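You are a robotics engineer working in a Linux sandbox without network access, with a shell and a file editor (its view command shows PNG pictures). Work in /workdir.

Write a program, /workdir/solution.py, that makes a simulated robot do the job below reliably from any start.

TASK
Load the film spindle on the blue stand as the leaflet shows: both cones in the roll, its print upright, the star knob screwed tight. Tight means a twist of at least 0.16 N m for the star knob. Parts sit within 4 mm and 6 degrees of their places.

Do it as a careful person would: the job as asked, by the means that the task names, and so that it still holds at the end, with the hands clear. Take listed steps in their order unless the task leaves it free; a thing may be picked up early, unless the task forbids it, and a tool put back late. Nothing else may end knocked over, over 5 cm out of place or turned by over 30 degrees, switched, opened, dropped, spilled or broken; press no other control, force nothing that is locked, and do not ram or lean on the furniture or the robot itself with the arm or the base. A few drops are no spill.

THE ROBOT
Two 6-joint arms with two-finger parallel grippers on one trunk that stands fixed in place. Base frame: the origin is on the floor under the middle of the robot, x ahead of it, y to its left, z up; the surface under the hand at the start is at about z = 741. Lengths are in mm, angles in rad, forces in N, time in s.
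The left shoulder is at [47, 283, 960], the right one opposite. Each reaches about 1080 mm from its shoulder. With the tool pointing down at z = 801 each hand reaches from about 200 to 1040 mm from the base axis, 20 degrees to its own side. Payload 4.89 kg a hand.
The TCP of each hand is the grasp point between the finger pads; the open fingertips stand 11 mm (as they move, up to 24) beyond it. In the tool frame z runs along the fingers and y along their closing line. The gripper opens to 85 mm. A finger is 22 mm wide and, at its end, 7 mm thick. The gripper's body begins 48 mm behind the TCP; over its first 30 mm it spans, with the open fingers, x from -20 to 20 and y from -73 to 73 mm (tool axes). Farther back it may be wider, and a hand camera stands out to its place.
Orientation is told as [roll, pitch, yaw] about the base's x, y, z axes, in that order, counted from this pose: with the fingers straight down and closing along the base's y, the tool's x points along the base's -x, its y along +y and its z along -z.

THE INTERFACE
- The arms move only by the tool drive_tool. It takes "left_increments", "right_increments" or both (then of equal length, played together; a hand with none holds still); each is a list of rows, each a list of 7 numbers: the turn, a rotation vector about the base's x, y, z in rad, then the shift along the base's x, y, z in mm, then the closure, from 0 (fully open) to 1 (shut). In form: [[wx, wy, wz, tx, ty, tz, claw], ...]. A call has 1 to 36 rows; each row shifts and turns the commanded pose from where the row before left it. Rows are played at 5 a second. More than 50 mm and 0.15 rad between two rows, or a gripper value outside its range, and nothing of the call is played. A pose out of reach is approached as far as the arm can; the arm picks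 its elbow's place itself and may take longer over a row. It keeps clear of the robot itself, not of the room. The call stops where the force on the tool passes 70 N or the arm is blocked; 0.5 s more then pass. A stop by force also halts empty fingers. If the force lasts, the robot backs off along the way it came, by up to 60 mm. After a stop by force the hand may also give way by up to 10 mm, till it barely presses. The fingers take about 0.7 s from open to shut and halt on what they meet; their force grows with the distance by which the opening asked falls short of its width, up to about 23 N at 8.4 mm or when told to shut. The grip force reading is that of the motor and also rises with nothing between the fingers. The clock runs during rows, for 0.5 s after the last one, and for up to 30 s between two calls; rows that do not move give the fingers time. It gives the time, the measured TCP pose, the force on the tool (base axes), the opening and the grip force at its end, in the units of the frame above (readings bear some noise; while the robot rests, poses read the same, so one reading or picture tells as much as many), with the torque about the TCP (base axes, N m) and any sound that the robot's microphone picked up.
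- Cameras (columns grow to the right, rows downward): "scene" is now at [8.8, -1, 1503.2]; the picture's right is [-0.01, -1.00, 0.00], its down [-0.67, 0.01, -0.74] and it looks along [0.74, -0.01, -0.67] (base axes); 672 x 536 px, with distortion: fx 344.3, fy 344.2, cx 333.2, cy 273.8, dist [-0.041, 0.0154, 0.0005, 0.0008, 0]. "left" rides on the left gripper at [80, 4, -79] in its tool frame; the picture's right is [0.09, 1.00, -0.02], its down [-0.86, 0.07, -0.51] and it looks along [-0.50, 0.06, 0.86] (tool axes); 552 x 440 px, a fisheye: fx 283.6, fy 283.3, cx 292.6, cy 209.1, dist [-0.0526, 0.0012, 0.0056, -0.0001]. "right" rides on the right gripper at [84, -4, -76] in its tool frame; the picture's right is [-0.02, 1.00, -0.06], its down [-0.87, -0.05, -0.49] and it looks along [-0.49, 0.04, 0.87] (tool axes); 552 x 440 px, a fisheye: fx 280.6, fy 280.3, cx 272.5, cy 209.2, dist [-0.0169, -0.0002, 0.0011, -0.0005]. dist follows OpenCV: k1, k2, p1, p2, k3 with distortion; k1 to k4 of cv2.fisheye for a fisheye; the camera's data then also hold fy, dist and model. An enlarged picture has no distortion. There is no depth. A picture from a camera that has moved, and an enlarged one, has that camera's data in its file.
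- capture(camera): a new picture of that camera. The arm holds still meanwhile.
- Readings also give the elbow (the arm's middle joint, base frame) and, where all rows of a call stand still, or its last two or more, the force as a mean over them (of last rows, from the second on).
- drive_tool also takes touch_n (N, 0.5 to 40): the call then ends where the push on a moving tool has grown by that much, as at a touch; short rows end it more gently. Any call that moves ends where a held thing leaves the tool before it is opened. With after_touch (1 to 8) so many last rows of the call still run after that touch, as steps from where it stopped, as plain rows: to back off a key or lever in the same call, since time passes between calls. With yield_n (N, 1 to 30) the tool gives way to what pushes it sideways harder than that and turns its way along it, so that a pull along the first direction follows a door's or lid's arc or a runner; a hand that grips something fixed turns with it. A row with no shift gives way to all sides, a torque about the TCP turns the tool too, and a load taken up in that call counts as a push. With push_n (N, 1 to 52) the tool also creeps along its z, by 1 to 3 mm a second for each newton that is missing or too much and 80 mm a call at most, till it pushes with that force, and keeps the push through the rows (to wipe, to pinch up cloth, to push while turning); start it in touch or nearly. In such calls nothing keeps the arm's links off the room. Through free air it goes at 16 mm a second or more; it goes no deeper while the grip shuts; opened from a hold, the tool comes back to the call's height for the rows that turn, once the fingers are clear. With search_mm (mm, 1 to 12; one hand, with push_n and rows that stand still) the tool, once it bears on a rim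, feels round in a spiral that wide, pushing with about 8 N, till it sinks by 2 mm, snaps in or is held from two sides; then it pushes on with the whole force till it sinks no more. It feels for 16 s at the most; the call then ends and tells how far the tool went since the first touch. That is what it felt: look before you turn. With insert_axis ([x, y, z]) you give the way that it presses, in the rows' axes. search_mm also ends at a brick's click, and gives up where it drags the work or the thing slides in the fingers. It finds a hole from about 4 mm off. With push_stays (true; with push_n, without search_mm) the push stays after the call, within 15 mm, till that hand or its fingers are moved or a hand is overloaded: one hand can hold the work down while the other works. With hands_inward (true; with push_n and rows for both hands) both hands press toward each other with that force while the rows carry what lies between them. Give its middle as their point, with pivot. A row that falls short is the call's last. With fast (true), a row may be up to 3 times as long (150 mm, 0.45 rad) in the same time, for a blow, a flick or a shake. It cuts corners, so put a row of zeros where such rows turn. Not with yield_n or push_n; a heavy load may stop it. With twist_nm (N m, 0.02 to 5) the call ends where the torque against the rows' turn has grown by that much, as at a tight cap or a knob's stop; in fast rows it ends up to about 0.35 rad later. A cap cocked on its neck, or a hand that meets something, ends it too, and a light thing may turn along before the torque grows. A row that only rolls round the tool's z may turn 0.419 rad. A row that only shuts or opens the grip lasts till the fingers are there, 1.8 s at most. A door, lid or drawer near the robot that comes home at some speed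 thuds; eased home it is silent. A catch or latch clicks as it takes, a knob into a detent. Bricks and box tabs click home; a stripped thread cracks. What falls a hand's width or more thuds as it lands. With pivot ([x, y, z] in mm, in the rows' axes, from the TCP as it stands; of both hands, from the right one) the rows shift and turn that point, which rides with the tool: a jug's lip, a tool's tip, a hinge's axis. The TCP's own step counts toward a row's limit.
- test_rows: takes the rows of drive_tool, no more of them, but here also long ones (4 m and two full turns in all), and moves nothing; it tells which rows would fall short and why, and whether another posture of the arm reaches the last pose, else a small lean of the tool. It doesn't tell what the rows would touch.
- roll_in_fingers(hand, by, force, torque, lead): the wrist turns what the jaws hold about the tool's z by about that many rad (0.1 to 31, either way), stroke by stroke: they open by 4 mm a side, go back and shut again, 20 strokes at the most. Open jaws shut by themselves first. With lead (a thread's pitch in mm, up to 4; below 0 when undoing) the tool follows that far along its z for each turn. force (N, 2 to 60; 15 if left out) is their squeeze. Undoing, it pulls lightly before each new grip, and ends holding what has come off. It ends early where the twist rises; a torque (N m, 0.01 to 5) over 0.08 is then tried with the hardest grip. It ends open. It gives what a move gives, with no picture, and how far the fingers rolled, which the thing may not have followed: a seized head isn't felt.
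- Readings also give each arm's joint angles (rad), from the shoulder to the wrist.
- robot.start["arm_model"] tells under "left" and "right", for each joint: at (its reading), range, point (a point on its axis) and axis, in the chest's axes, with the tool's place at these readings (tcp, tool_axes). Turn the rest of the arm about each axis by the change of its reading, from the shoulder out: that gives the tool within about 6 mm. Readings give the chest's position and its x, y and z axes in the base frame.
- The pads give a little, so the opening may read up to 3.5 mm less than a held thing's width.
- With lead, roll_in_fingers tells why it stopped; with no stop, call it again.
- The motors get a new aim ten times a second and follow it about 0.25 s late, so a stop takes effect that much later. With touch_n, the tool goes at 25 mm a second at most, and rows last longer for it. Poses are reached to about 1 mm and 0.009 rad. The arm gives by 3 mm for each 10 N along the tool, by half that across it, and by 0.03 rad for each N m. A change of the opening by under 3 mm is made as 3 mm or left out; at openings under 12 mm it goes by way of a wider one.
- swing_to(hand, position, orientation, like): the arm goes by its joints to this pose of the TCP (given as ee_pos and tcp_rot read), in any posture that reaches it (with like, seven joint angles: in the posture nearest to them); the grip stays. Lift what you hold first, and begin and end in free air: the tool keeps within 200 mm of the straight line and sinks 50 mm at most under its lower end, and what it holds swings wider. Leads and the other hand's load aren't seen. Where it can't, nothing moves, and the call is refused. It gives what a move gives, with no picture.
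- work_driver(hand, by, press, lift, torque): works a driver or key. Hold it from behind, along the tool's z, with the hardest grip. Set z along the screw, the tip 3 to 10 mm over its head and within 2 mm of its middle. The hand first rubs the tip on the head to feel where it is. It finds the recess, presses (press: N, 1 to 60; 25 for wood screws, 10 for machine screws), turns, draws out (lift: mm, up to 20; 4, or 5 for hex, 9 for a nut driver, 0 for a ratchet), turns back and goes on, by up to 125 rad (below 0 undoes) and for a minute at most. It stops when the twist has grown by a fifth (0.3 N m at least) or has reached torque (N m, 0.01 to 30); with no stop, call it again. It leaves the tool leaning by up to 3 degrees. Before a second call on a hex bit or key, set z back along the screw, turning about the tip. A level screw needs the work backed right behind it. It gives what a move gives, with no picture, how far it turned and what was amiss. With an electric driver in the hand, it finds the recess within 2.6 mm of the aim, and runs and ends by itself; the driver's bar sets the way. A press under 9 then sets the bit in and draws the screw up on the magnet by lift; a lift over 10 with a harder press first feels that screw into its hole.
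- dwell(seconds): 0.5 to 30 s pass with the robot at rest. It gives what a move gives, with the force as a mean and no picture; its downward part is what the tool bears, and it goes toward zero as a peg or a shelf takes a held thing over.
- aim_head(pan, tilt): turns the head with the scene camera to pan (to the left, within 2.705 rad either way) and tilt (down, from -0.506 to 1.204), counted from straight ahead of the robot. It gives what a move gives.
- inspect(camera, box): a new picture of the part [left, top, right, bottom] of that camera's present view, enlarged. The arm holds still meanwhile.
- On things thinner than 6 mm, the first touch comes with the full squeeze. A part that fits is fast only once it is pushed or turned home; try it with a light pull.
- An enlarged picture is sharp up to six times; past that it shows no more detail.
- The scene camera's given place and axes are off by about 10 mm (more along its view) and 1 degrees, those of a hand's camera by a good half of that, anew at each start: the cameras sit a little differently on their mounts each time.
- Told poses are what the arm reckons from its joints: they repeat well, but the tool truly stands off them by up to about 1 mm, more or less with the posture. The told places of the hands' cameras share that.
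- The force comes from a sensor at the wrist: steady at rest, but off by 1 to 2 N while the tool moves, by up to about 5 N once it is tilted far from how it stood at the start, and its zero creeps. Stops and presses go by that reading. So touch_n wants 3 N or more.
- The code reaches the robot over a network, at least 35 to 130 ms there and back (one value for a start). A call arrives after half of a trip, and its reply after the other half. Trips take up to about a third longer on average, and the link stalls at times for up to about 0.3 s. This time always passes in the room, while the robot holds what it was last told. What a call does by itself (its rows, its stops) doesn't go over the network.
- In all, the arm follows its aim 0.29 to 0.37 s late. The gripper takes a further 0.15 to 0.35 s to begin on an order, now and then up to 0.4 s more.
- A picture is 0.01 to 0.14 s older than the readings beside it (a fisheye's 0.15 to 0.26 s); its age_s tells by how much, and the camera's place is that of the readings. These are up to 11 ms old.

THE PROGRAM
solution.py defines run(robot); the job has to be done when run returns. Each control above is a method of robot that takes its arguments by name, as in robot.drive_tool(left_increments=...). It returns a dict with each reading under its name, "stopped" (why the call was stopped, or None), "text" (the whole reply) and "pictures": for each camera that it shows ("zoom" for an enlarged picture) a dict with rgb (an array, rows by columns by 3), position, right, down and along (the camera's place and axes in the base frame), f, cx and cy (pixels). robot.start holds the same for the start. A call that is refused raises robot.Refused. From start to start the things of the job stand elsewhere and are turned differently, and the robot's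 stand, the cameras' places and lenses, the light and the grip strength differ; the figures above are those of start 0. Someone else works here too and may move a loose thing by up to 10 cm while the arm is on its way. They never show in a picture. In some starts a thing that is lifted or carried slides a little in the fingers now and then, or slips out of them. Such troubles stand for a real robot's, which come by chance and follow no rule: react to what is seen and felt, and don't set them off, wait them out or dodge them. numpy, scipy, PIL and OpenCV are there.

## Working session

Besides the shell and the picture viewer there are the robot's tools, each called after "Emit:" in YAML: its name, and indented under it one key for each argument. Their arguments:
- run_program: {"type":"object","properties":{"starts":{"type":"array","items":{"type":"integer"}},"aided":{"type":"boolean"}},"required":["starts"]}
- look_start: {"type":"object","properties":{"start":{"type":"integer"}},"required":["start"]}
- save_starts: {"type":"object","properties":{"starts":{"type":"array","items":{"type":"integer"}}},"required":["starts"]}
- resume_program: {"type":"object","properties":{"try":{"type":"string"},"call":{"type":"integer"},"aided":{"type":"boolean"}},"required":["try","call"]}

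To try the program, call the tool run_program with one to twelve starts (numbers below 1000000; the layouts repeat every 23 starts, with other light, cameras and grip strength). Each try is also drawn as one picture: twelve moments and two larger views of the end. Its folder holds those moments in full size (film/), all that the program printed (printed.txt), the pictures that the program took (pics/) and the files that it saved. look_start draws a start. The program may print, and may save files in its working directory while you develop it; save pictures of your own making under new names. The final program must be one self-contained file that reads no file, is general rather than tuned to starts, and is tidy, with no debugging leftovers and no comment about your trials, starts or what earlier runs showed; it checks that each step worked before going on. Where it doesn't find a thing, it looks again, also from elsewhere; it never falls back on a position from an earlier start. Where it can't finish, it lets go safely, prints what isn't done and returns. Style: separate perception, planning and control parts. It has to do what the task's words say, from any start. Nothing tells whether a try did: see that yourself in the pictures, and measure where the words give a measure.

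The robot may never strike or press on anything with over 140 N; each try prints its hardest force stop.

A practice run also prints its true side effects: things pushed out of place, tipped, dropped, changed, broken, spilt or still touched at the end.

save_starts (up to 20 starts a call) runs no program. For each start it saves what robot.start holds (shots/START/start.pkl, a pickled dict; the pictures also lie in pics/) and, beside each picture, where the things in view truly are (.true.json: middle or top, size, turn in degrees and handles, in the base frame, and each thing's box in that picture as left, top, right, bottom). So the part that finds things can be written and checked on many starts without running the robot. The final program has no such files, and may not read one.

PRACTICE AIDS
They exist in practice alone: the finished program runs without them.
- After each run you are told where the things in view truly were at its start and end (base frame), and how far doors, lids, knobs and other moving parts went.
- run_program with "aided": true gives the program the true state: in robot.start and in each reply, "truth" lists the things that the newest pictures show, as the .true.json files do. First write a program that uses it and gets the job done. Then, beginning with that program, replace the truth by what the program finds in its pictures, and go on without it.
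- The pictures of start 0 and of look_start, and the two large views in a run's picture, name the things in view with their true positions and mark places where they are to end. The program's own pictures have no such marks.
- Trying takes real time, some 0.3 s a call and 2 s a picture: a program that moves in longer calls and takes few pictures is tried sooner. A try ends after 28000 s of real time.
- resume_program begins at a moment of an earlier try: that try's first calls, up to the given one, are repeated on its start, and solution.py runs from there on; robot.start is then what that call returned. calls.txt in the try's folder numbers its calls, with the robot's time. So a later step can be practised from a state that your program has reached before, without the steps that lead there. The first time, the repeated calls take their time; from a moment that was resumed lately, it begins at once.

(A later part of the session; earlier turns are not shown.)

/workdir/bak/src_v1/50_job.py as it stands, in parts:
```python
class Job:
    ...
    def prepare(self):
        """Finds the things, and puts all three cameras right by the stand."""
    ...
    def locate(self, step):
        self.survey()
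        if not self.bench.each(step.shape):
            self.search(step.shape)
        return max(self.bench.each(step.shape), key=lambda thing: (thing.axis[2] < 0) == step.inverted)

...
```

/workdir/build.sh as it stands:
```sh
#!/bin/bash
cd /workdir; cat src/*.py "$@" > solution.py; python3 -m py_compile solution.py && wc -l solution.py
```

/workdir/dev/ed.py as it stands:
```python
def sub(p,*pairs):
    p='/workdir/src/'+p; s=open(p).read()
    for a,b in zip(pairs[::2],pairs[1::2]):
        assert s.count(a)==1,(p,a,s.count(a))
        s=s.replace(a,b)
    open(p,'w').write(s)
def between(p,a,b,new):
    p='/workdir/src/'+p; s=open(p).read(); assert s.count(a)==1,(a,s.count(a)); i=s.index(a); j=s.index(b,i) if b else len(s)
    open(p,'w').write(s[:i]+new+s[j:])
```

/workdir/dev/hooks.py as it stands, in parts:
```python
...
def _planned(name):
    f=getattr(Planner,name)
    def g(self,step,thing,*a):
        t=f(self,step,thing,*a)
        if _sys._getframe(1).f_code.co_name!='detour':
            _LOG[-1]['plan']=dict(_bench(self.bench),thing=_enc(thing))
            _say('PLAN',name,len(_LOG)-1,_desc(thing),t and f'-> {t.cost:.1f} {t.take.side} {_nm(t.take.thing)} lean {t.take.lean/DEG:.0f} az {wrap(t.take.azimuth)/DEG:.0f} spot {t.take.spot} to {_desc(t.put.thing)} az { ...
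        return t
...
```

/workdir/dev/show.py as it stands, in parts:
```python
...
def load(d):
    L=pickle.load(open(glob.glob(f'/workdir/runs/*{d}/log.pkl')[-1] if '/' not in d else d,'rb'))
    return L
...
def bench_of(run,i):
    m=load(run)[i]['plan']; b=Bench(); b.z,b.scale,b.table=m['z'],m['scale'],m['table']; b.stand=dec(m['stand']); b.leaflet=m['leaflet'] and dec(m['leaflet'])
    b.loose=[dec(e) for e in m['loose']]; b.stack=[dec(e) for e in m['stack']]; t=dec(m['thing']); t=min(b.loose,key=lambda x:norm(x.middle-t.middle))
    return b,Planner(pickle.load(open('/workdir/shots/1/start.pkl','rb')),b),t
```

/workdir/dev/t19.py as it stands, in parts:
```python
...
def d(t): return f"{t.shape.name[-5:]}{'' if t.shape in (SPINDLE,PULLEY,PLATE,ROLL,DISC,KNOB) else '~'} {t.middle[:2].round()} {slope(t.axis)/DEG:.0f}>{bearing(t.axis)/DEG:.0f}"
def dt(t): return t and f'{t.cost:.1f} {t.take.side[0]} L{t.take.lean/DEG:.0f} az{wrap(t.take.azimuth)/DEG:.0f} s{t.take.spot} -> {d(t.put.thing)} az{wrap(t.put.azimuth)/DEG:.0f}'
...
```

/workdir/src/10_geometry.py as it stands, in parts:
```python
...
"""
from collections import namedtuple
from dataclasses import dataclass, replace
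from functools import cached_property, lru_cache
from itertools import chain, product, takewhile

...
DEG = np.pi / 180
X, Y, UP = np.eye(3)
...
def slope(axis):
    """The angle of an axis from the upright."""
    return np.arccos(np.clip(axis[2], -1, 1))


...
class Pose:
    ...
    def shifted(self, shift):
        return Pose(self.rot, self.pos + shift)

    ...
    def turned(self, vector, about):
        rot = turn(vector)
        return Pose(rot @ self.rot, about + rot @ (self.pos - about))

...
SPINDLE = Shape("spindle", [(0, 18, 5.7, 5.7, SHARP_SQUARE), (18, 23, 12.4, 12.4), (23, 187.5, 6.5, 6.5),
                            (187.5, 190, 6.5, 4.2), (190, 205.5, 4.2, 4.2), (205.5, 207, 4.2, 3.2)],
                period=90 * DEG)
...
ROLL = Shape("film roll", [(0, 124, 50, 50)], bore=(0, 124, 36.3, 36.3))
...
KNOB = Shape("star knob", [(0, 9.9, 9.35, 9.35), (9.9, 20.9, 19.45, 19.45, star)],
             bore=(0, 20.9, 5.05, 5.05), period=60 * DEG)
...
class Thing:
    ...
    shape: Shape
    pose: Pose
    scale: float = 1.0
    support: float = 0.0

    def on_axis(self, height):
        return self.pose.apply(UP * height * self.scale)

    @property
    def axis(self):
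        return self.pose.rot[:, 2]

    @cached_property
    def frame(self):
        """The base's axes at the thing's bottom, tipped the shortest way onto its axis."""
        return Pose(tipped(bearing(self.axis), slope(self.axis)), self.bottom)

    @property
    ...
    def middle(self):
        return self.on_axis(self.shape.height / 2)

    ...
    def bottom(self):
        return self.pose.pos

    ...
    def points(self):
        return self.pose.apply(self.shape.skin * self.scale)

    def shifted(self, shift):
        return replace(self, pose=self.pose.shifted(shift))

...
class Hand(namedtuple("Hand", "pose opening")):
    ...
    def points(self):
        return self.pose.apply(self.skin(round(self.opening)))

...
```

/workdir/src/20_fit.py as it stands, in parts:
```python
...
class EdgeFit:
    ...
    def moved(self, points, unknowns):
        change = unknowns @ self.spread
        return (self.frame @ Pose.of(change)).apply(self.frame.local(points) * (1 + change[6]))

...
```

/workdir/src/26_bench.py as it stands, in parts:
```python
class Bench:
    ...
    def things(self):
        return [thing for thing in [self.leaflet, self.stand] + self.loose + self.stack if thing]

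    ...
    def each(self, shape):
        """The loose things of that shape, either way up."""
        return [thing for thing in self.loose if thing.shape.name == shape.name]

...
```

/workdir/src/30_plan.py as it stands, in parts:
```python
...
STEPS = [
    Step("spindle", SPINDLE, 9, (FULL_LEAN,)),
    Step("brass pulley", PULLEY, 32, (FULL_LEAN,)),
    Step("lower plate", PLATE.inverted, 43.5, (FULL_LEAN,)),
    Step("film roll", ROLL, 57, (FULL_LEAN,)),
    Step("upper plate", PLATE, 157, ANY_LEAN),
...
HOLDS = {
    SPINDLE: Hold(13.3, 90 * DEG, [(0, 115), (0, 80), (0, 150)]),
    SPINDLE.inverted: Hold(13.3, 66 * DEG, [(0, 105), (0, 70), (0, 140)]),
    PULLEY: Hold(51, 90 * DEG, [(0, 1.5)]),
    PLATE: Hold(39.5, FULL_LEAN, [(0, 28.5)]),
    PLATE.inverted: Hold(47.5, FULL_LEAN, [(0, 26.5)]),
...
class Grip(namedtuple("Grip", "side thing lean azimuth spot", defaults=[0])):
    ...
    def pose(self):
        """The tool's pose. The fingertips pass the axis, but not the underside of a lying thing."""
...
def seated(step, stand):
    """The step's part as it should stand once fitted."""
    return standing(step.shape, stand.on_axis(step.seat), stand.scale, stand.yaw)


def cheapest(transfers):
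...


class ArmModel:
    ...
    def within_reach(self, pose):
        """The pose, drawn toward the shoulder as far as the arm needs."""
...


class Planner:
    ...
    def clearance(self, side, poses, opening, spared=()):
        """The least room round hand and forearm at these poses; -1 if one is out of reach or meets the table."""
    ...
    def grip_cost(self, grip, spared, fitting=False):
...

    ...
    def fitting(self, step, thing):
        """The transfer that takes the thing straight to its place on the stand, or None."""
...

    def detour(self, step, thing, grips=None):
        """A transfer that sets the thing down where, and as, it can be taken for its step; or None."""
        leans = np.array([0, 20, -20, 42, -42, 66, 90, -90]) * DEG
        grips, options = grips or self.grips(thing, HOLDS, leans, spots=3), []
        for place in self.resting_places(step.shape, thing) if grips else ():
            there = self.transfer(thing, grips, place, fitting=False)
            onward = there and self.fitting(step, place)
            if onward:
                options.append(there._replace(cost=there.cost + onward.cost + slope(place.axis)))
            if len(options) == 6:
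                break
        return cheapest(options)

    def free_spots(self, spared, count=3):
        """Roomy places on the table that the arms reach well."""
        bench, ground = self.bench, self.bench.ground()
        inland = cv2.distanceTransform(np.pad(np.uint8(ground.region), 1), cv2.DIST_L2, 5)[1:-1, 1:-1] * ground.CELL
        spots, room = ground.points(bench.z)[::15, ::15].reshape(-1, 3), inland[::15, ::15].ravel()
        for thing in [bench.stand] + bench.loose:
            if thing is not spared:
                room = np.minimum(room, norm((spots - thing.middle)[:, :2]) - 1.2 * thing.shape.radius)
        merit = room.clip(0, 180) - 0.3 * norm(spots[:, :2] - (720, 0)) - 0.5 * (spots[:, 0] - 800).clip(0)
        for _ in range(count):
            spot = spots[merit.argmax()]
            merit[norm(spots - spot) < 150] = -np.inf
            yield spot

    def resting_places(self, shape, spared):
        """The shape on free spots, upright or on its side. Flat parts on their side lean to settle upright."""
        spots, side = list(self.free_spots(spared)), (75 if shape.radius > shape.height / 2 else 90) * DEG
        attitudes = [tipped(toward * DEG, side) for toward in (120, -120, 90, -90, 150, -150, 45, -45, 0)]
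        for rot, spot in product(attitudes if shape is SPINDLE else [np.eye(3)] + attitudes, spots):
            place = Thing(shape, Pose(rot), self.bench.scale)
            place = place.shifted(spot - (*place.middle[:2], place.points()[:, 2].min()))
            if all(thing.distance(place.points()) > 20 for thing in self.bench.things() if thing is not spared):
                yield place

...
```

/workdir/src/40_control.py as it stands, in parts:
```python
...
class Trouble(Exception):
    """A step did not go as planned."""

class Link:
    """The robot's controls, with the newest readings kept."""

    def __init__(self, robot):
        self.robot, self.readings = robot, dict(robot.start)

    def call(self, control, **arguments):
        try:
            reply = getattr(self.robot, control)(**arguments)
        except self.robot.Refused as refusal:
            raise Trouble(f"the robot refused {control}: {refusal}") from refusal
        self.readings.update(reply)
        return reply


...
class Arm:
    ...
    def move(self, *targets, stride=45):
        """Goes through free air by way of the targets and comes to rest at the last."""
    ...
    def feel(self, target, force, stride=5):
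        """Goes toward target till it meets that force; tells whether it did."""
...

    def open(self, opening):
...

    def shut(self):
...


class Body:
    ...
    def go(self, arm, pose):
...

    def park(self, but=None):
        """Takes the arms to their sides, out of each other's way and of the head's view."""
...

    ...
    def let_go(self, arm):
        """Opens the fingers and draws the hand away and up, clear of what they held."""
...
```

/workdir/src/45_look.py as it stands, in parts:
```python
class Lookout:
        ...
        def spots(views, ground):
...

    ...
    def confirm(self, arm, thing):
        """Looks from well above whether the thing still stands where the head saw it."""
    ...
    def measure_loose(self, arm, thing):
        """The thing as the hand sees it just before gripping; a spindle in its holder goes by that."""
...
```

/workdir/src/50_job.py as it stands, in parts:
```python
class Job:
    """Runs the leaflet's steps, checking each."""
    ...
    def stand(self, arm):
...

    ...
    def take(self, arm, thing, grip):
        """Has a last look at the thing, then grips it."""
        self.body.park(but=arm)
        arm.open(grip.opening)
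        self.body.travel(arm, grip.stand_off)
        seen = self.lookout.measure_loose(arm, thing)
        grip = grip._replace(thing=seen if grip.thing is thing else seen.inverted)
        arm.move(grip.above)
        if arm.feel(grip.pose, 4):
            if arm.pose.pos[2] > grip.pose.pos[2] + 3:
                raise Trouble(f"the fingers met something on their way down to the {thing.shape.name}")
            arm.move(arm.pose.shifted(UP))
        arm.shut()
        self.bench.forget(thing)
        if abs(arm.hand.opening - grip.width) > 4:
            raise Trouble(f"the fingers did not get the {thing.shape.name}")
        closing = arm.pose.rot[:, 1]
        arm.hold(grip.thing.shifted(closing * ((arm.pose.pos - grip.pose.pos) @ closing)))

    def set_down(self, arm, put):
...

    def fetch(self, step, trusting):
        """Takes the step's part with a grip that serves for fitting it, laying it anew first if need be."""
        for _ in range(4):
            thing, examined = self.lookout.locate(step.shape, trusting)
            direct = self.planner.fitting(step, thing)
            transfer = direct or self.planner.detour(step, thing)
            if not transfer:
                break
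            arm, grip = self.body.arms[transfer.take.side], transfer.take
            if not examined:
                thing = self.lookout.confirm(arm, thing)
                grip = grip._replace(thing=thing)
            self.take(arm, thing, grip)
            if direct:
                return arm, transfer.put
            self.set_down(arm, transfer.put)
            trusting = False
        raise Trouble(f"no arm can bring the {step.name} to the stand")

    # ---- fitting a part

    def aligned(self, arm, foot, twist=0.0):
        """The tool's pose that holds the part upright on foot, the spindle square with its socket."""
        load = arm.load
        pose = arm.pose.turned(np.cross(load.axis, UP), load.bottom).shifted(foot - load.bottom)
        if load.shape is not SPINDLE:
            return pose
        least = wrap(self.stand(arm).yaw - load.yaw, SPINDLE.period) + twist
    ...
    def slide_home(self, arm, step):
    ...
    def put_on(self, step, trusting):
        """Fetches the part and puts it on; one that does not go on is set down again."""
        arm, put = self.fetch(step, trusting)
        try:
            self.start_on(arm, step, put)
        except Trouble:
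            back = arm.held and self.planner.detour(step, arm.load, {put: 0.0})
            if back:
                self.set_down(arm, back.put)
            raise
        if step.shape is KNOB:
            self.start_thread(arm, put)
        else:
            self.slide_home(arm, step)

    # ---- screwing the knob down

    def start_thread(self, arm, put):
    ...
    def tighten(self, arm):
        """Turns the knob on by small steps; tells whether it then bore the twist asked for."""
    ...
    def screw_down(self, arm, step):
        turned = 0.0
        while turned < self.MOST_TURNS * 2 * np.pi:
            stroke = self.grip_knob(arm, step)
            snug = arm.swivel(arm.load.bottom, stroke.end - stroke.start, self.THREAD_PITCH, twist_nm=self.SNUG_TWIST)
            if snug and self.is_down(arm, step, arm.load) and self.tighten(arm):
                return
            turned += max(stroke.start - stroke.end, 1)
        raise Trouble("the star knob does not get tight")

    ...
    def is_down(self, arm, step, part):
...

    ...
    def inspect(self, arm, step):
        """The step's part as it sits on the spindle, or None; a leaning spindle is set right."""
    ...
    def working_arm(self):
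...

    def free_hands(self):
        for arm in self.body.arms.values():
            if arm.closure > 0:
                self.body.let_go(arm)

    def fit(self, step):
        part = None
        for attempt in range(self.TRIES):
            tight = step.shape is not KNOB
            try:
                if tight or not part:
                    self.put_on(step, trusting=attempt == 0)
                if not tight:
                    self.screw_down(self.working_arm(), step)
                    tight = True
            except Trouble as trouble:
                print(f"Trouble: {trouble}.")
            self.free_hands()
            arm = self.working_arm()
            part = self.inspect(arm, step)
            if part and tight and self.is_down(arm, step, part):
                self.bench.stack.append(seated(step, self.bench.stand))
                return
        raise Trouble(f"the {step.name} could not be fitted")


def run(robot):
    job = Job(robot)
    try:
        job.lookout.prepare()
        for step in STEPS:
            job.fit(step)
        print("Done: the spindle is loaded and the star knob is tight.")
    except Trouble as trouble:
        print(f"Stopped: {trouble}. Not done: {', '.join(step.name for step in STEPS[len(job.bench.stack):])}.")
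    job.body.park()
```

View /workdir/runs/024_start5/film.png

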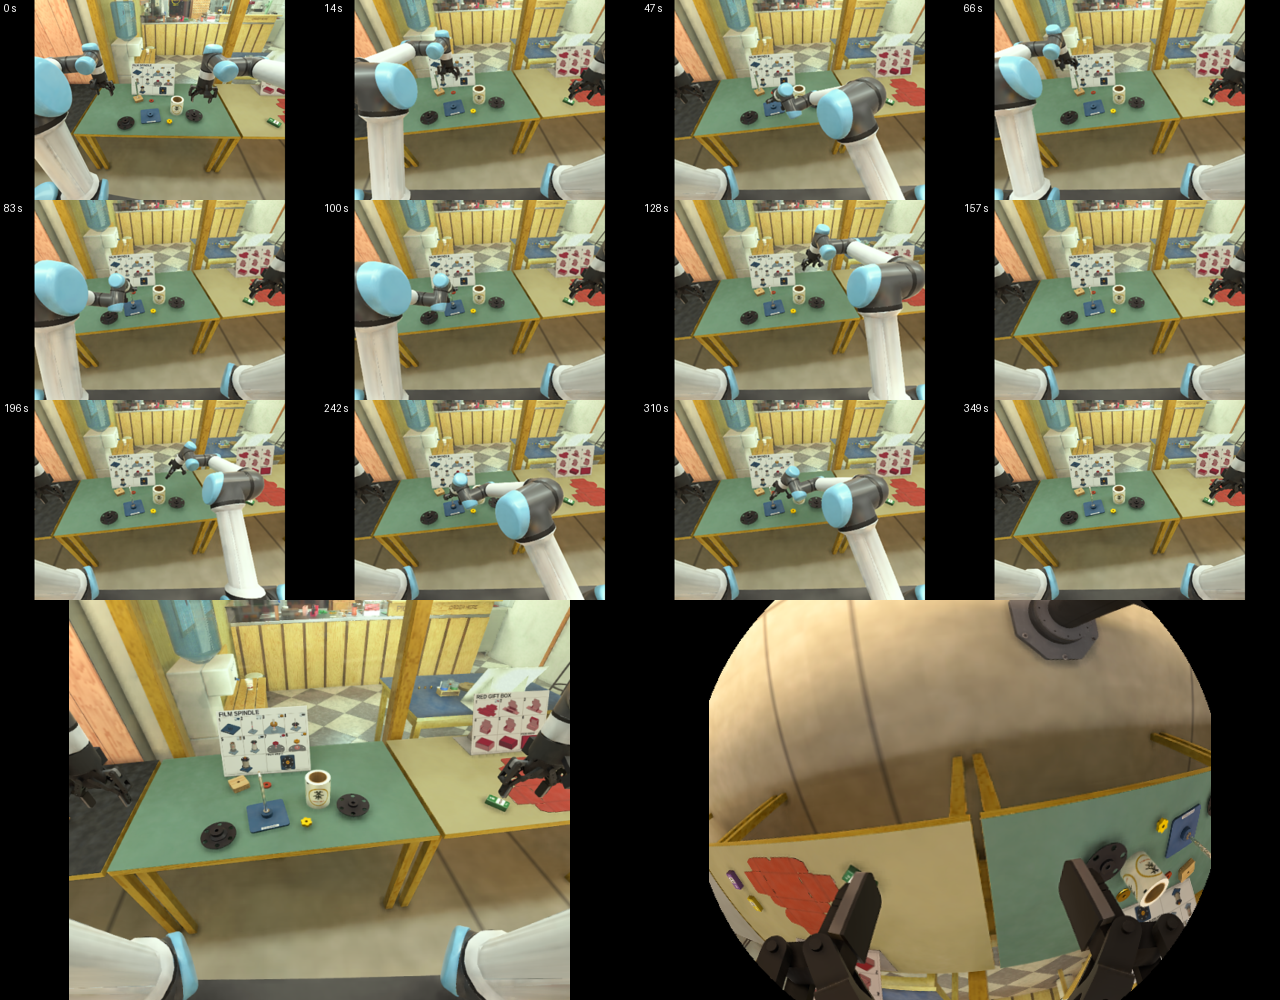

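```bash
cd /workdir/dev && cat > e_.py <<'EOF'
from ed import *
sub('10_geometry.py','from collections import namedtuple\n','from collections import namedtuple\nfrom contextlib import contextmanager\nfrom copy import copy\n')
between('30_plan.py','    def detour(self, step, thing, grips=None):','    def free_spots','''    def detour(self, step, thing, grips=None, suits=lambda place: True):
        """A transfer that sets the thing down where, and as, it can be taken for its step; or None."""
        leans = np.array([0, 10, 20, -20, 31, 42, -42, 66, 90, -90]) * DEG
        grips, options = grips or self.grips(thing, HOLDS, leans, spots=3), []
        for place in filter(suits, self.resting_places(step.shape, thing)) if grips else ():
            there = self.transfer(thing, grips, place, fitting=False)
            onward = there and self.supposing(thing).fitting(step, place)
            if onward:
                options.append(there._replace(cost=there.cost + onward.cost + slope(place.axis)))
            if len(options) == 6:
                break
        return cheapest(options)

    def clearing(self, step, thing):
        """A later step's part that bars the way to the thing, and a transfer that takes it away; or None."""
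        for later in STEPS[STEPS.index(step) + 1:]:
            for other in set(self.bench.each(later.shape)) - {thing}:
                without = self.supposing(other)
                way = without.fitting(step, thing) or without.detour(step, thing)
                away = way and self.detour(later, other, suits=lambda place: (
                    self.supposing(other, place).grip_cost(way.take, [thing]) < way.cost + 1))
                if away:
                    return other, away
        return None

    def supposing(self, gone, *come):
        """A planner for the bench as it would be with one loose thing gone and others come."""
        planner, bench = copy(self), copy(self.bench)
        planner.bench, bench.loose = bench, [thing for thing in bench.loose if thing is not gone] + list(come)
        return planner

''')
sub('40_control.py','''class Link:
''','''@contextmanager
def tolerated():
    """Tells of a trouble within the block, and goes on after the block."""
    try:
        yield
    except Trouble as trouble:
        print(f"Trouble: {trouble}.")


class Link:
''')
between('50_job.py','    def fetch(self, step, trusting):','    # ---- fitting a part','''    def fetch(self, step, trusting):
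        """Takes the step's part with a grip that serves for fitting it, laying it or another anew if need be."""
        for _ in range(4):
            thing, examined = self.lookout.locate(step.shape, trusting)
            direct = self.planner.fitting(step, thing)
            transfer = direct or self.planner.detour(step, thing)
            if not transfer:
                obstacle = self.planner.clearing(step, thing)
                if not obstacle:
                    break
                (thing, transfer), examined = obstacle, False
            arm, grip = self.body.arms[transfer.take.side], transfer.take
            if not examined:
                seen = self.lookout.confirm(arm, thing)
                thing, grip = seen, grip.moved(thing, seen)
            self.take(arm, thing, grip)
            if direct:
                return arm, transfer.put
            self.set_down(arm, transfer.put)
            trusting = False
        raise Trouble(f"no arm can bring the {step.name} to the stand")

''')
sub('50_job.py','''        seen = self.lookout.measure_loose(arm, thing)
        grip = grip._replace(thing=seen if grip.thing is thing else seen.inverted)
''','''        grip = grip.moved(thing, self.lookout.measure_loose(arm, thing))
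''',
'''            self.slide_home(arm, step)

''','''            self.slide_home(arm, step)
            self.body.let_go(arm)

''',
'''            if snug and self.is_down(arm, step, arm.load) and self.tighten(arm):
                return
''','''            if snug and self.is_down(arm, step, arm.load) and self.tighten(arm):
                self.body.let_go(arm)
                return
''')
sub('30_plan.py','''    @property
    def above(self):''','''    def moved(self, thing, seen):
        """This grip on thing, carried over to where that has now been seen."""
        return self._replace(thing=seen if self.thing is thing else seen.inverted)

    @property
    def above(self):''')
between('50_job.py','    def free_hands(self):',None,'''    def free_hands(self):
        """Lowers whatever is still held till it rests, and lets go."""
        for arm in self.body.arms.values():
            if arm.held:
                arm.feel(arm.pose.shifted(UP * (self.bench.z - 5 - arm.load.points()[:, 2].min())), 4)
            if arm.closure > 0:
                self.body.let_go(arm)

    def fit(self, step):
        part = None
        for attempt in range(self.TRIES):
            tight = step.shape is not KNOB
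            with tolerated():
                if tight or not part:
                    self.put_on(step, trusting=attempt == 0)
                if not tight:
                    self.screw_down(self.working_arm(), step)
                    tight = True
            with tolerated():
                self.free_hands()
                arm = self.working_arm()
                part = self.inspect(arm, step)
                if part and tight and self.is_down(arm, step, part):
                    self.bench.stack.append(seated(step, self.bench.stand))
                    return
        raise Trouble(f"the {step.name} could not be fitted")


def run(robot):
    job = Job(robot)
    with tolerated():
        job.lookout.prepare()
        for step in STEPS:
            job.fit(step)
    with tolerated():
        job.free_hands()
        job.body.park()
    undone = ", ".join(step.name for step in STEPS[len(job.bench.stack):])
    print(f"Not done: {undone}." if undone else "Done: the spindle is loaded and the star knob is tight.")
''')
EOF
python3 e_.py && cd .. && sed -i "s/if _sys._getframe(1).f_code.co_name!='detour':/if _sys._getframe(1).f_code.co_name!='detour' and (name=='detour' or _sys._getframe(1).f_code.co_name!='clearing'):/; s/def g(self,step,thing,\*a):/def g(self,step,thing,*a,**k):/; s/t=f(self,step,thing,\*a)/t=f(self,step,thing,*a,**k)/" dev/hooks.py && ./build.sh dev/hooks.py && cat dev/lib.py | head -30 && cd dev && cat > t21.py <<'EOF'
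from show import *
from t19 import d,dt
b,P,t=bench_of('024_start5',25)
t0=time.time(); print(dt(P.detour(STEPS[1],t)),time.time()-t0)
t0=time.time(); o,tr=P.clearing(STEPS[1],t); print(d(o),dt(tr),time.time()-t0)
EOF
python3 t21.py
```

```text
1901 solution.py
import sys,glob,pickle,time,os
sys.path.insert(0,'/workdir/tools')
from mont import mont
for _f in sorted(glob.glob('/workdir/src/*.py')): exec(compile(open(_f).read(),_f,'exec'))
np.set_printoptions(precision=2,suppress=True,linewidth=200)
def draw(view,things,blockers=(),size=480,tag='',crop=None,flip=None):
    im=np.ascontiguousarray(view.picture['rgb'][...,::-1]); im=(255*(im/255.)**0.8).astype(np.uint8)
    o=np.zeros(2)
    if crop is not None:
        uv=view.project(things[0].edges(view.camera.pos)[0]); c=(uv.min(0)+uv.max(0))/2; r=(uv.max(0)-uv.min(0)).max()/2*crop
        o=np.maximum(c-r,0).astype(int); e=(c+r).astype(int); im=im[o[1]:e[1],o[0]:e[0]]
    k=size/max(im.shape); im=cv2.resize(im,None,fx=k,fy=k,interpolation=cv2.INTER_CUBIC if k>1 else cv2.INTER_AREA)
    for t,col in zip(things,[(255,0,255),(0,255,255),(255,255,0),(0,0,255)]*9):
        p,_=t.edges(view.camera.pos); ok=np.ones(len(p),bool)
        for b in blockers: ok&=~b.hides(p,view.camera.pos)
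        for u in (view.project(p[ok])-o+.5)*k-.5:
            if np.abs(u).max()<5000: cv2.circle(im,(int(u[0]*16),int(u[1]*16)),14,col,-1,cv2.LINE_AA,4)
    if flip if flip is not None else view.camera.pos[2]<1400: im=np.ascontiguousarray(im[::-1,::-1])
    cv2.putText(im,tag,(3,16),0,0.5,(0,0,0),3);cv2.putText(im,tag,(3,16),0,0.5,(255,255,255),1)
    return im
def tool(state,h): return Pose(Rotation.from_euler('xyz',state[h+'_tcp_rot']).as_matrix()@FINGERS_DOWN,state[h+'_ee_pos'])
None 0.34595584869384766Traceback (most recent call last):
  File "/workdir/dev/t21.py", line 5, in <module>
    t0=time.time(); o,tr=P.clearing(STEPS[1],t); print(d(o),dt(tr),time.time()-t0)
                    ^^^^
TypeError: cannot unpack non-iterable NoneType object
```

```bash
cd /workdir/dev && cat > t21.py <<'EOF'
from show import *
import show
b,P,t=bench_of('024_start5',25)
print([(x.shape.name,x.middle.round()) for x in b.things()])
t0=time.time(); print(P.detour(STEPS[1],t),time.time()-t0)
r=b.each(ROLL)[0]
W=P.supposing(r); w=W.fitting(STEPS[1],t); print(w and (w.cost,w.take.side,w.take.azimuth/DEG))
print(len(P.grips(r,HOLDS,[0,42*DEG],3)))
t0=time.time(); c=P.clearing(STEPS[1],t); print(c and (c[0].shape.name,c[1].cost,c[1].take.side,c[1].take.lean/DEG,c[1].put.thing.bottom),time.time()-t0)
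EOF
python3 t21.py
```

```text
[('leaflet', array([1313.,  274.,  892.])), ('stand', array([750., 189., 756.])), ('star knob', array([701.,  30., 753.])), ('holder', array([946., 343., 755.])), ('red disc', array([948., 218., 746.])), ('side plate', array([ 791., -159.,  761.])), ('side plate', array([639., 358., 761.])), ('film roll', array([844., -16., 806.])), ('brass pulley', array([961.,  -6., 748.])), ('spindle', array([750., 189., 857.]))]
None 0.33686375617980957
(np.float64(0.8618333744321067), 'right', np.float64(14.999999999999998))
84
None 3.892364501953125
```

```bash
cd /workdir/dev && cat >> t21.py <<'EOF'
print(b.table.round().tolist())
print([s.round() for s in P.free_spots(r,8)])
EOF
python3 t21.py | tail -2
```

```text
[[704.0, -466.0], [932.0, -438.0], [1244.0, -400.0], [1268.0, -396.0], [1290.0, -392.0], [1290.0, 28.0], [1214.0, 516.0], [1206.0, 566.0], [1172.0, 770.0], [1166.0, 784.0], [1162.0, 786.0], [1150.0, 786.0], [1072.0, 776.0], [826.0, 742.0], [704.0, 726.0], [506.0, 700.0], [498.0, 698.0], [496.0, 696.0], [496.0, 686.0], [500.0, 640.0], [658.0, -450.0], [662.0, -464.0], [664.0, -466.0]]
[array([826.,  14., 742.]), array([676., -76., 742.]), array([646.,  74., 742.]), array([ 766., -346.,  742.]), array([796., 554., 742.]), array([ 676., -226.,  742.]), array([616., 224., 742.]), array([796., 374., 742.])]
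```

```bash
cd /workdir/dev && cat > e_.py <<'EOF'
from ed import *
sub('30_plan.py','def free_spots(self, spared, count=3):','def free_spots(self, spared, count=8):',
'''        for rot, spot in product(attitudes if shape is SPINDLE else [np.eye(3)] + attitudes, spots):
''','''        for rot, spot in chain(product([] if shape is SPINDLE else [np.eye(3)], spots), product(attitudes, spots[:4])):
''','onward.cost + slope(place.axis)','onward.cost + 2 * slope(place.axis)')
EOF
python3 e_.py; python3 t21.py | tail -3 | head -1; cat ../exp/e12.py | head -70
```

```text
('film roll', np.float64(1.2753134941099913), 'right', np.float64(20.0), array([ 766.  , -346.  ,  742.14])) 9.72360110282898

def _run(robot):
    job=Job(robot); job.prepare(); b=job.bench; rnd=np.random.default_rng(int(b.stand.bottom[0]*100))
    job.survey(); todo=[]
    for step in STEPS:
        c=[t for t in b.each(step.shape) if (t.axis[2]<0)==step.inverted]
        if c: todo.append((step,c[0]))
    for k in rnd.permutation(len(todo)):
        step,thing=todo[k]
        try:
            step=replace(step,leans=(FULL_LEAN,))
            if not b.each(step.shape): continue
            thing=min(b.each(step.shape),key=lambda t:norm(t.bottom-thing.bottom))
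            g=job.planner.transfer(step,thing,b.stand.on_axis(step.seat))
            if not g: continue
            arm=job.take(step,thing,g)
            foot=thing.bottom.copy(); foot[0]=np.clip(foot[0],700,860); foot[1]=np.clip(foot[1],b.stand.bottom[1]-330,b.stand.bottom[1]+330)
            if rnd.random()<0.35:
                a=rnd.uniform(0,6.3); foot=b.stand.bottom+rnd.uniform(40,100)*np.array([np.cos(a),np.sin(a),0])
            job.travel(arm,arm.pose.shifted(foot+UP*rnd.uniform(140,220)-arm.load.bottom))
            amt=rnd.choice([0.15,1.0]) if step.shape in(PULLEY,DISC,SPINDLE) else rnd.uniform(0.4,1)
            P=arm.pose; P=P.turned(P.rot[:,1]*amt*rnd.uniform(30,70)*DEG,arm.load.middle)
            try: arm.move(P)
            except Trouble: pass
            arm.open(85); job.let_go(arm)
        except Trouble as t:
            print(t); job.free_hands()
    job.head.capture(); truth=_S['truth']; job.table_views(); b.loose=b.each(HOLDER)
    _LOG[-1]['meta']=dict(stand=_enc(b.stand),loose=[_enc(t) for t in b.loose],leaflet=b.leaflet and _enc(b.leaflet),table=b.table,z=b.z,scale=b.scale,
        errors={n:(c.error.rot,c.error.pos) for n,c in dict(scene=job.head,left=job.arms['left'].camera,right=job.arms['right'].camera).items()})
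    for t in truth:
        if t['name'].split()[-1] in('stand','holder','leaflet') or t['centre'][2]<700: continue
        c=np.array(t['centre'])+np.append(rnd.normal(0,10,2),0); arm=job.arms['left' if c[1]>0 else 'right']
        for az in (50,-50):
            try:
                if job.face(arm,c,az*DEG,20*DEG,300):
                    arm.camera.zoom(c,max(t['size'])*0.65+45); _LOG[-1]['target']=t
            except Trouble as e: print(e)
    job.park()
```

```bash
cd /workdir && cat > dev/drops.py <<'EOF'

# ---- dev only: lets parts fall on purpose to exercise the recovery
_so=Job.start_on; _dropped=set(); _DROP=dict(zip([s.name for s in STEPS],PROB)) if 'PROB' in globals() else {}
def _start_on(self,arm,step,put):
    rnd=np.random.default_rng(int(self.bench.stand.bottom[0]*100)+STEPS.index(step))
    if step.name not in _dropped and rnd.random()<_DROP[step.name]:
        _dropped.add(step.name)
        here=arm.load.bottom; goal=self.bench.stand.bottom; share=rnd.choice([0,0,rnd.uniform(0.1,0.7)])
        foot=here+(goal-here)*share*(1,1,0)+UP*(rnd.uniform(60,200) if not share else 240)
        self.body.go(arm,self.planner.arms[arm.side].within_reach(arm.pose.shifted(foot-here)))
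        P=arm.pose; P=P.turned(P.rot[:,1]*rnd.uniform(*TILT)*DEG,arm.load.middle)
        if self.planner.clearance(arm.side,[P],40)>10:
            with tolerated(): arm.move(P)
        arm.open(85); self.body.link.call('dwell',seconds=1); arm.shut()
        raise Trouble(f'FORCED DROP {step.name}')
    return _so(self,arm,step,put)
Job.start_on=_start_on
EOF
printf 'PROB=[1,0.2,0.3,0.7,0.3,0.2,0.8]; TILT=(5,45)\n' > dev/p_.py && ./build.sh dev/hooks.py dev/p_.py dev/drops.py
```

```text
1919 solution.py
```

Emit:
run_program:
  starts: [6,7,9,11]
  aided: true

```text
start 6: the program ran to its end; ended at 1563 s after 643 calls; force stops 0; side effects: fs knob on the floor; fs spindle was dropped, not set down; fs roll was dropped, not set down; picture: runs/025_start6/film.png
truly, at the start (base frame, mm): spindle middle [856.0, 94.0, 852.0], turned -78.0 degrees; brass pulley middle [654.0, 104.0, 747.0], turned 145.0 degrees; side plate middle [729.0, 358.0, 760.0], turned -20.0 degrees; printed film roll middle [904.0, -254.0, 803.0], turned -143.0 degrees; side plate middle [694.0, -397.0, 760.0], turned -84.0 degrees; red brake disc middle [701.0, -210.0, 745.0], turned -157.0 degrees; star knob middle [619.0, -198.0, 751.0], turned 174.0 degrees
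truly, at the end (base frame, mm): 
Trouble: FORCED DROP spindle.
Trouble: FORCED DROP lower plate.
Trouble: FORCED DROP film roll.
Trouble: the film roll could not be fitted.
Not done: film roll, upper plate, red disc, star knob.

start 7: the program ran to its end; ended at 1136 s after 491 calls; force stops 0; side effects: fs knob on the floor; fs spindle was dropped, not set down; fs pulley was dropped, not set down; picture: runs/025_start7/film.png
truly, at the start (base frame, mm): spindle middle [937.0, 53.0, 850.0], turned 81.0 degrees; brass pulley middle [767.0, -208.0, 745.0], turned 171.0 degrees; side plate middle [727.0, 181.0, 758.0], turned 51.0 degrees; printed film roll middle [911.0, -263.0, 801.0], turned -28.0 degrees; side plate middle [720.0, -406.0, 758.0], turned -82.0 degrees; red brake disc middle [894.0, 194.0, 743.0], turned -102.0 degrees; star knob middle [633.0, -221.0, 750.0], turned -111.0 degrees
truly, at the end (base frame, mm): spindle middle [803.0, -69.0, 852.0], turned -7.0 degrees; brass pulley middle [803.0, -70.0, 777.0], turned -158.0 degrees; side plate middle [803.0, -69.0, 802.0], turned 48.0 degrees; printed film roll middle [803.0, -68.0, 858.0], turned -25.0 degrees; side plate middle [803.0, -69.0, 915.0], turned -61.0 degrees; red brake disc middle [802.0, -69.0, 937.0], turned -103.0 degrees; star knob middle [664.0, 397.0, 13.0], turned 32.0 degrees
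Trouble: FORCED DROP spindle.
Trouble: FORCED DROP brass pulley.
Trouble: FORCED DROP lower plate.
Trouble: FORCED DROP star knob.
Trouble: the star knob slipped out of the fingers.
Trouble: the star knob is nowhere to be seen.
Trouble: the star knob is nowhere to be seen.
Trouble: the star knob is nowhere to be seen.
Trouble: the star knob is nowhere to be seen.
Trouble: the star knob is nowhere to be seen.
Trouble: the star knob could not be fitted.
Not done: star knob.

start 9: the program ran to its end; ended at 1151 s after 488 calls; force stops 0; side effects: fs knob on the floor; fs roll was dropped, not set down; fs lower was dropped, not set down; picture: runs/025_start9/film.png
truly, at the start (base frame, mm): spindle middle [750.0, 172.0, 850.0], turned -177.0 degrees; brass pulley middle [764.0, -208.0, 745.0], turned -125.0 degrees; side plate middle [804.0, 334.0, 757.0], turned 50.0 degrees; printed film roll middle [934.0, -254.0, 801.0], turned 117.0 degrees; side plate middle [729.0, -328.0, 757.0], turned -96.0 degrees; red brake disc middle [848.0, 107.0, 743.0], turned 55.0 degrees; star knob middle [693.0, -201.0, 749.0], turned 12.0 degrees; loading stand middle [823.0, -57.0, 752.0], turned -49.0 degrees; spindle holder middle [750.0, 172.0, 751.0], turned -90.0 degrees
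truly, at the end (base frame, mm): spindle middle [823.0, -57.0, 852.0], turned 130.0 degrees; brass pulley middle [823.0, -57.0, 777.0], turned -109.0 degrees; side plate middle [823.0, -57.0, 801.0], turned 68.0 degrees; printed film roll middle [824.0, -56.0, 857.0], turned 121.0 degrees; side plate middle [824.0, -57.0, 914.0], turned -81.0 degrees; red brake disc middle [823.0, -57.0, 936.0], turned 76.0 degrees; star knob middle [-373.0, -1003.0, 9.0], turned 19.0 degrees
Trouble: FORCED DROP spindle.
Trouble: FORCED DROP lower plate.
Trouble: FORCED DROP film roll.
Trouble: the film roll slipped out of the fingers.
Trouble: the red disc slipped out of the fingers.
Trouble: FORCED DROP star knob.
Trouble: the star knob is nowhere to be seen.
Trouble: no arm can bring the star knob to the stand.
Trouble: no arm can bring the star knob to the stand.
Trouble: no arm can bring the star knob to the stand.
Trouble: no arm can bring the star knob to the stand.
Trouble: no arm can bring the star knob to the stand.
Trouble: the star knob could not be fitted.
Not done: star knob.

start 11: the program ran to its end; ended at 977 s after 406 calls; force stops 0; side effects: fs lower was dropped, not set down; fs spindle was dropped, not set down; picture: runs/025_start11/film.png
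truly, at the start (base frame, mm): spindle middle [751.0, 301.0, 860.0], turned 70.0 degrees; brass pulley middle [653.0, 302.0, 752.0], turned -50.0 degrees; side plate middle [695.0, 490.0, 765.0], turned -41.0 degrees; printed film roll middle [964.0, -132.0, 809.0], turned 85.0 degrees; side plate middle [755.0, -263.0, 765.0], turned -126.0 degrees; red brake disc middle [630.0, -125.0, 750.0], turned -125.0 degrees; star knob middle [722.0, -57.0, 756.0], turned 140.0 degrees; spindle holder middle [751.0, 301.0, 758.0], turned -107.0 degrees; loading stand middle [807.0, 113.0, 759.0], turned -84.0 degrees
truly, at the end (base frame, mm): spindle middle [807.0, 113.0, 862.0], turned -88.0 degrees; brass pulley middle [807.0, 113.0, 785.0], turned -53.0 degrees; side plate middle [807.0, 113.0, 810.0], turned 27.0 degrees; printed film roll middle [807.0, 113.0, 868.0], turned 84.0 degrees; side plate middle [807.0, 113.0, 927.0], turned -118.0 degrees; red brake disc middle [807.0, 113.0, 950.0], turned -43.0 degrees; star knob middle [807.0, 113.0, 965.0], turned -81.0 degrees
Trouble: FORCED DROP spindle.
Trouble: FORCED DROP lower plate.
Trouble: FORCED DROP red disc.
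Trouble: FORCED DROP star knob.
Done: the spindle is loaded and the star knob is tight.
```

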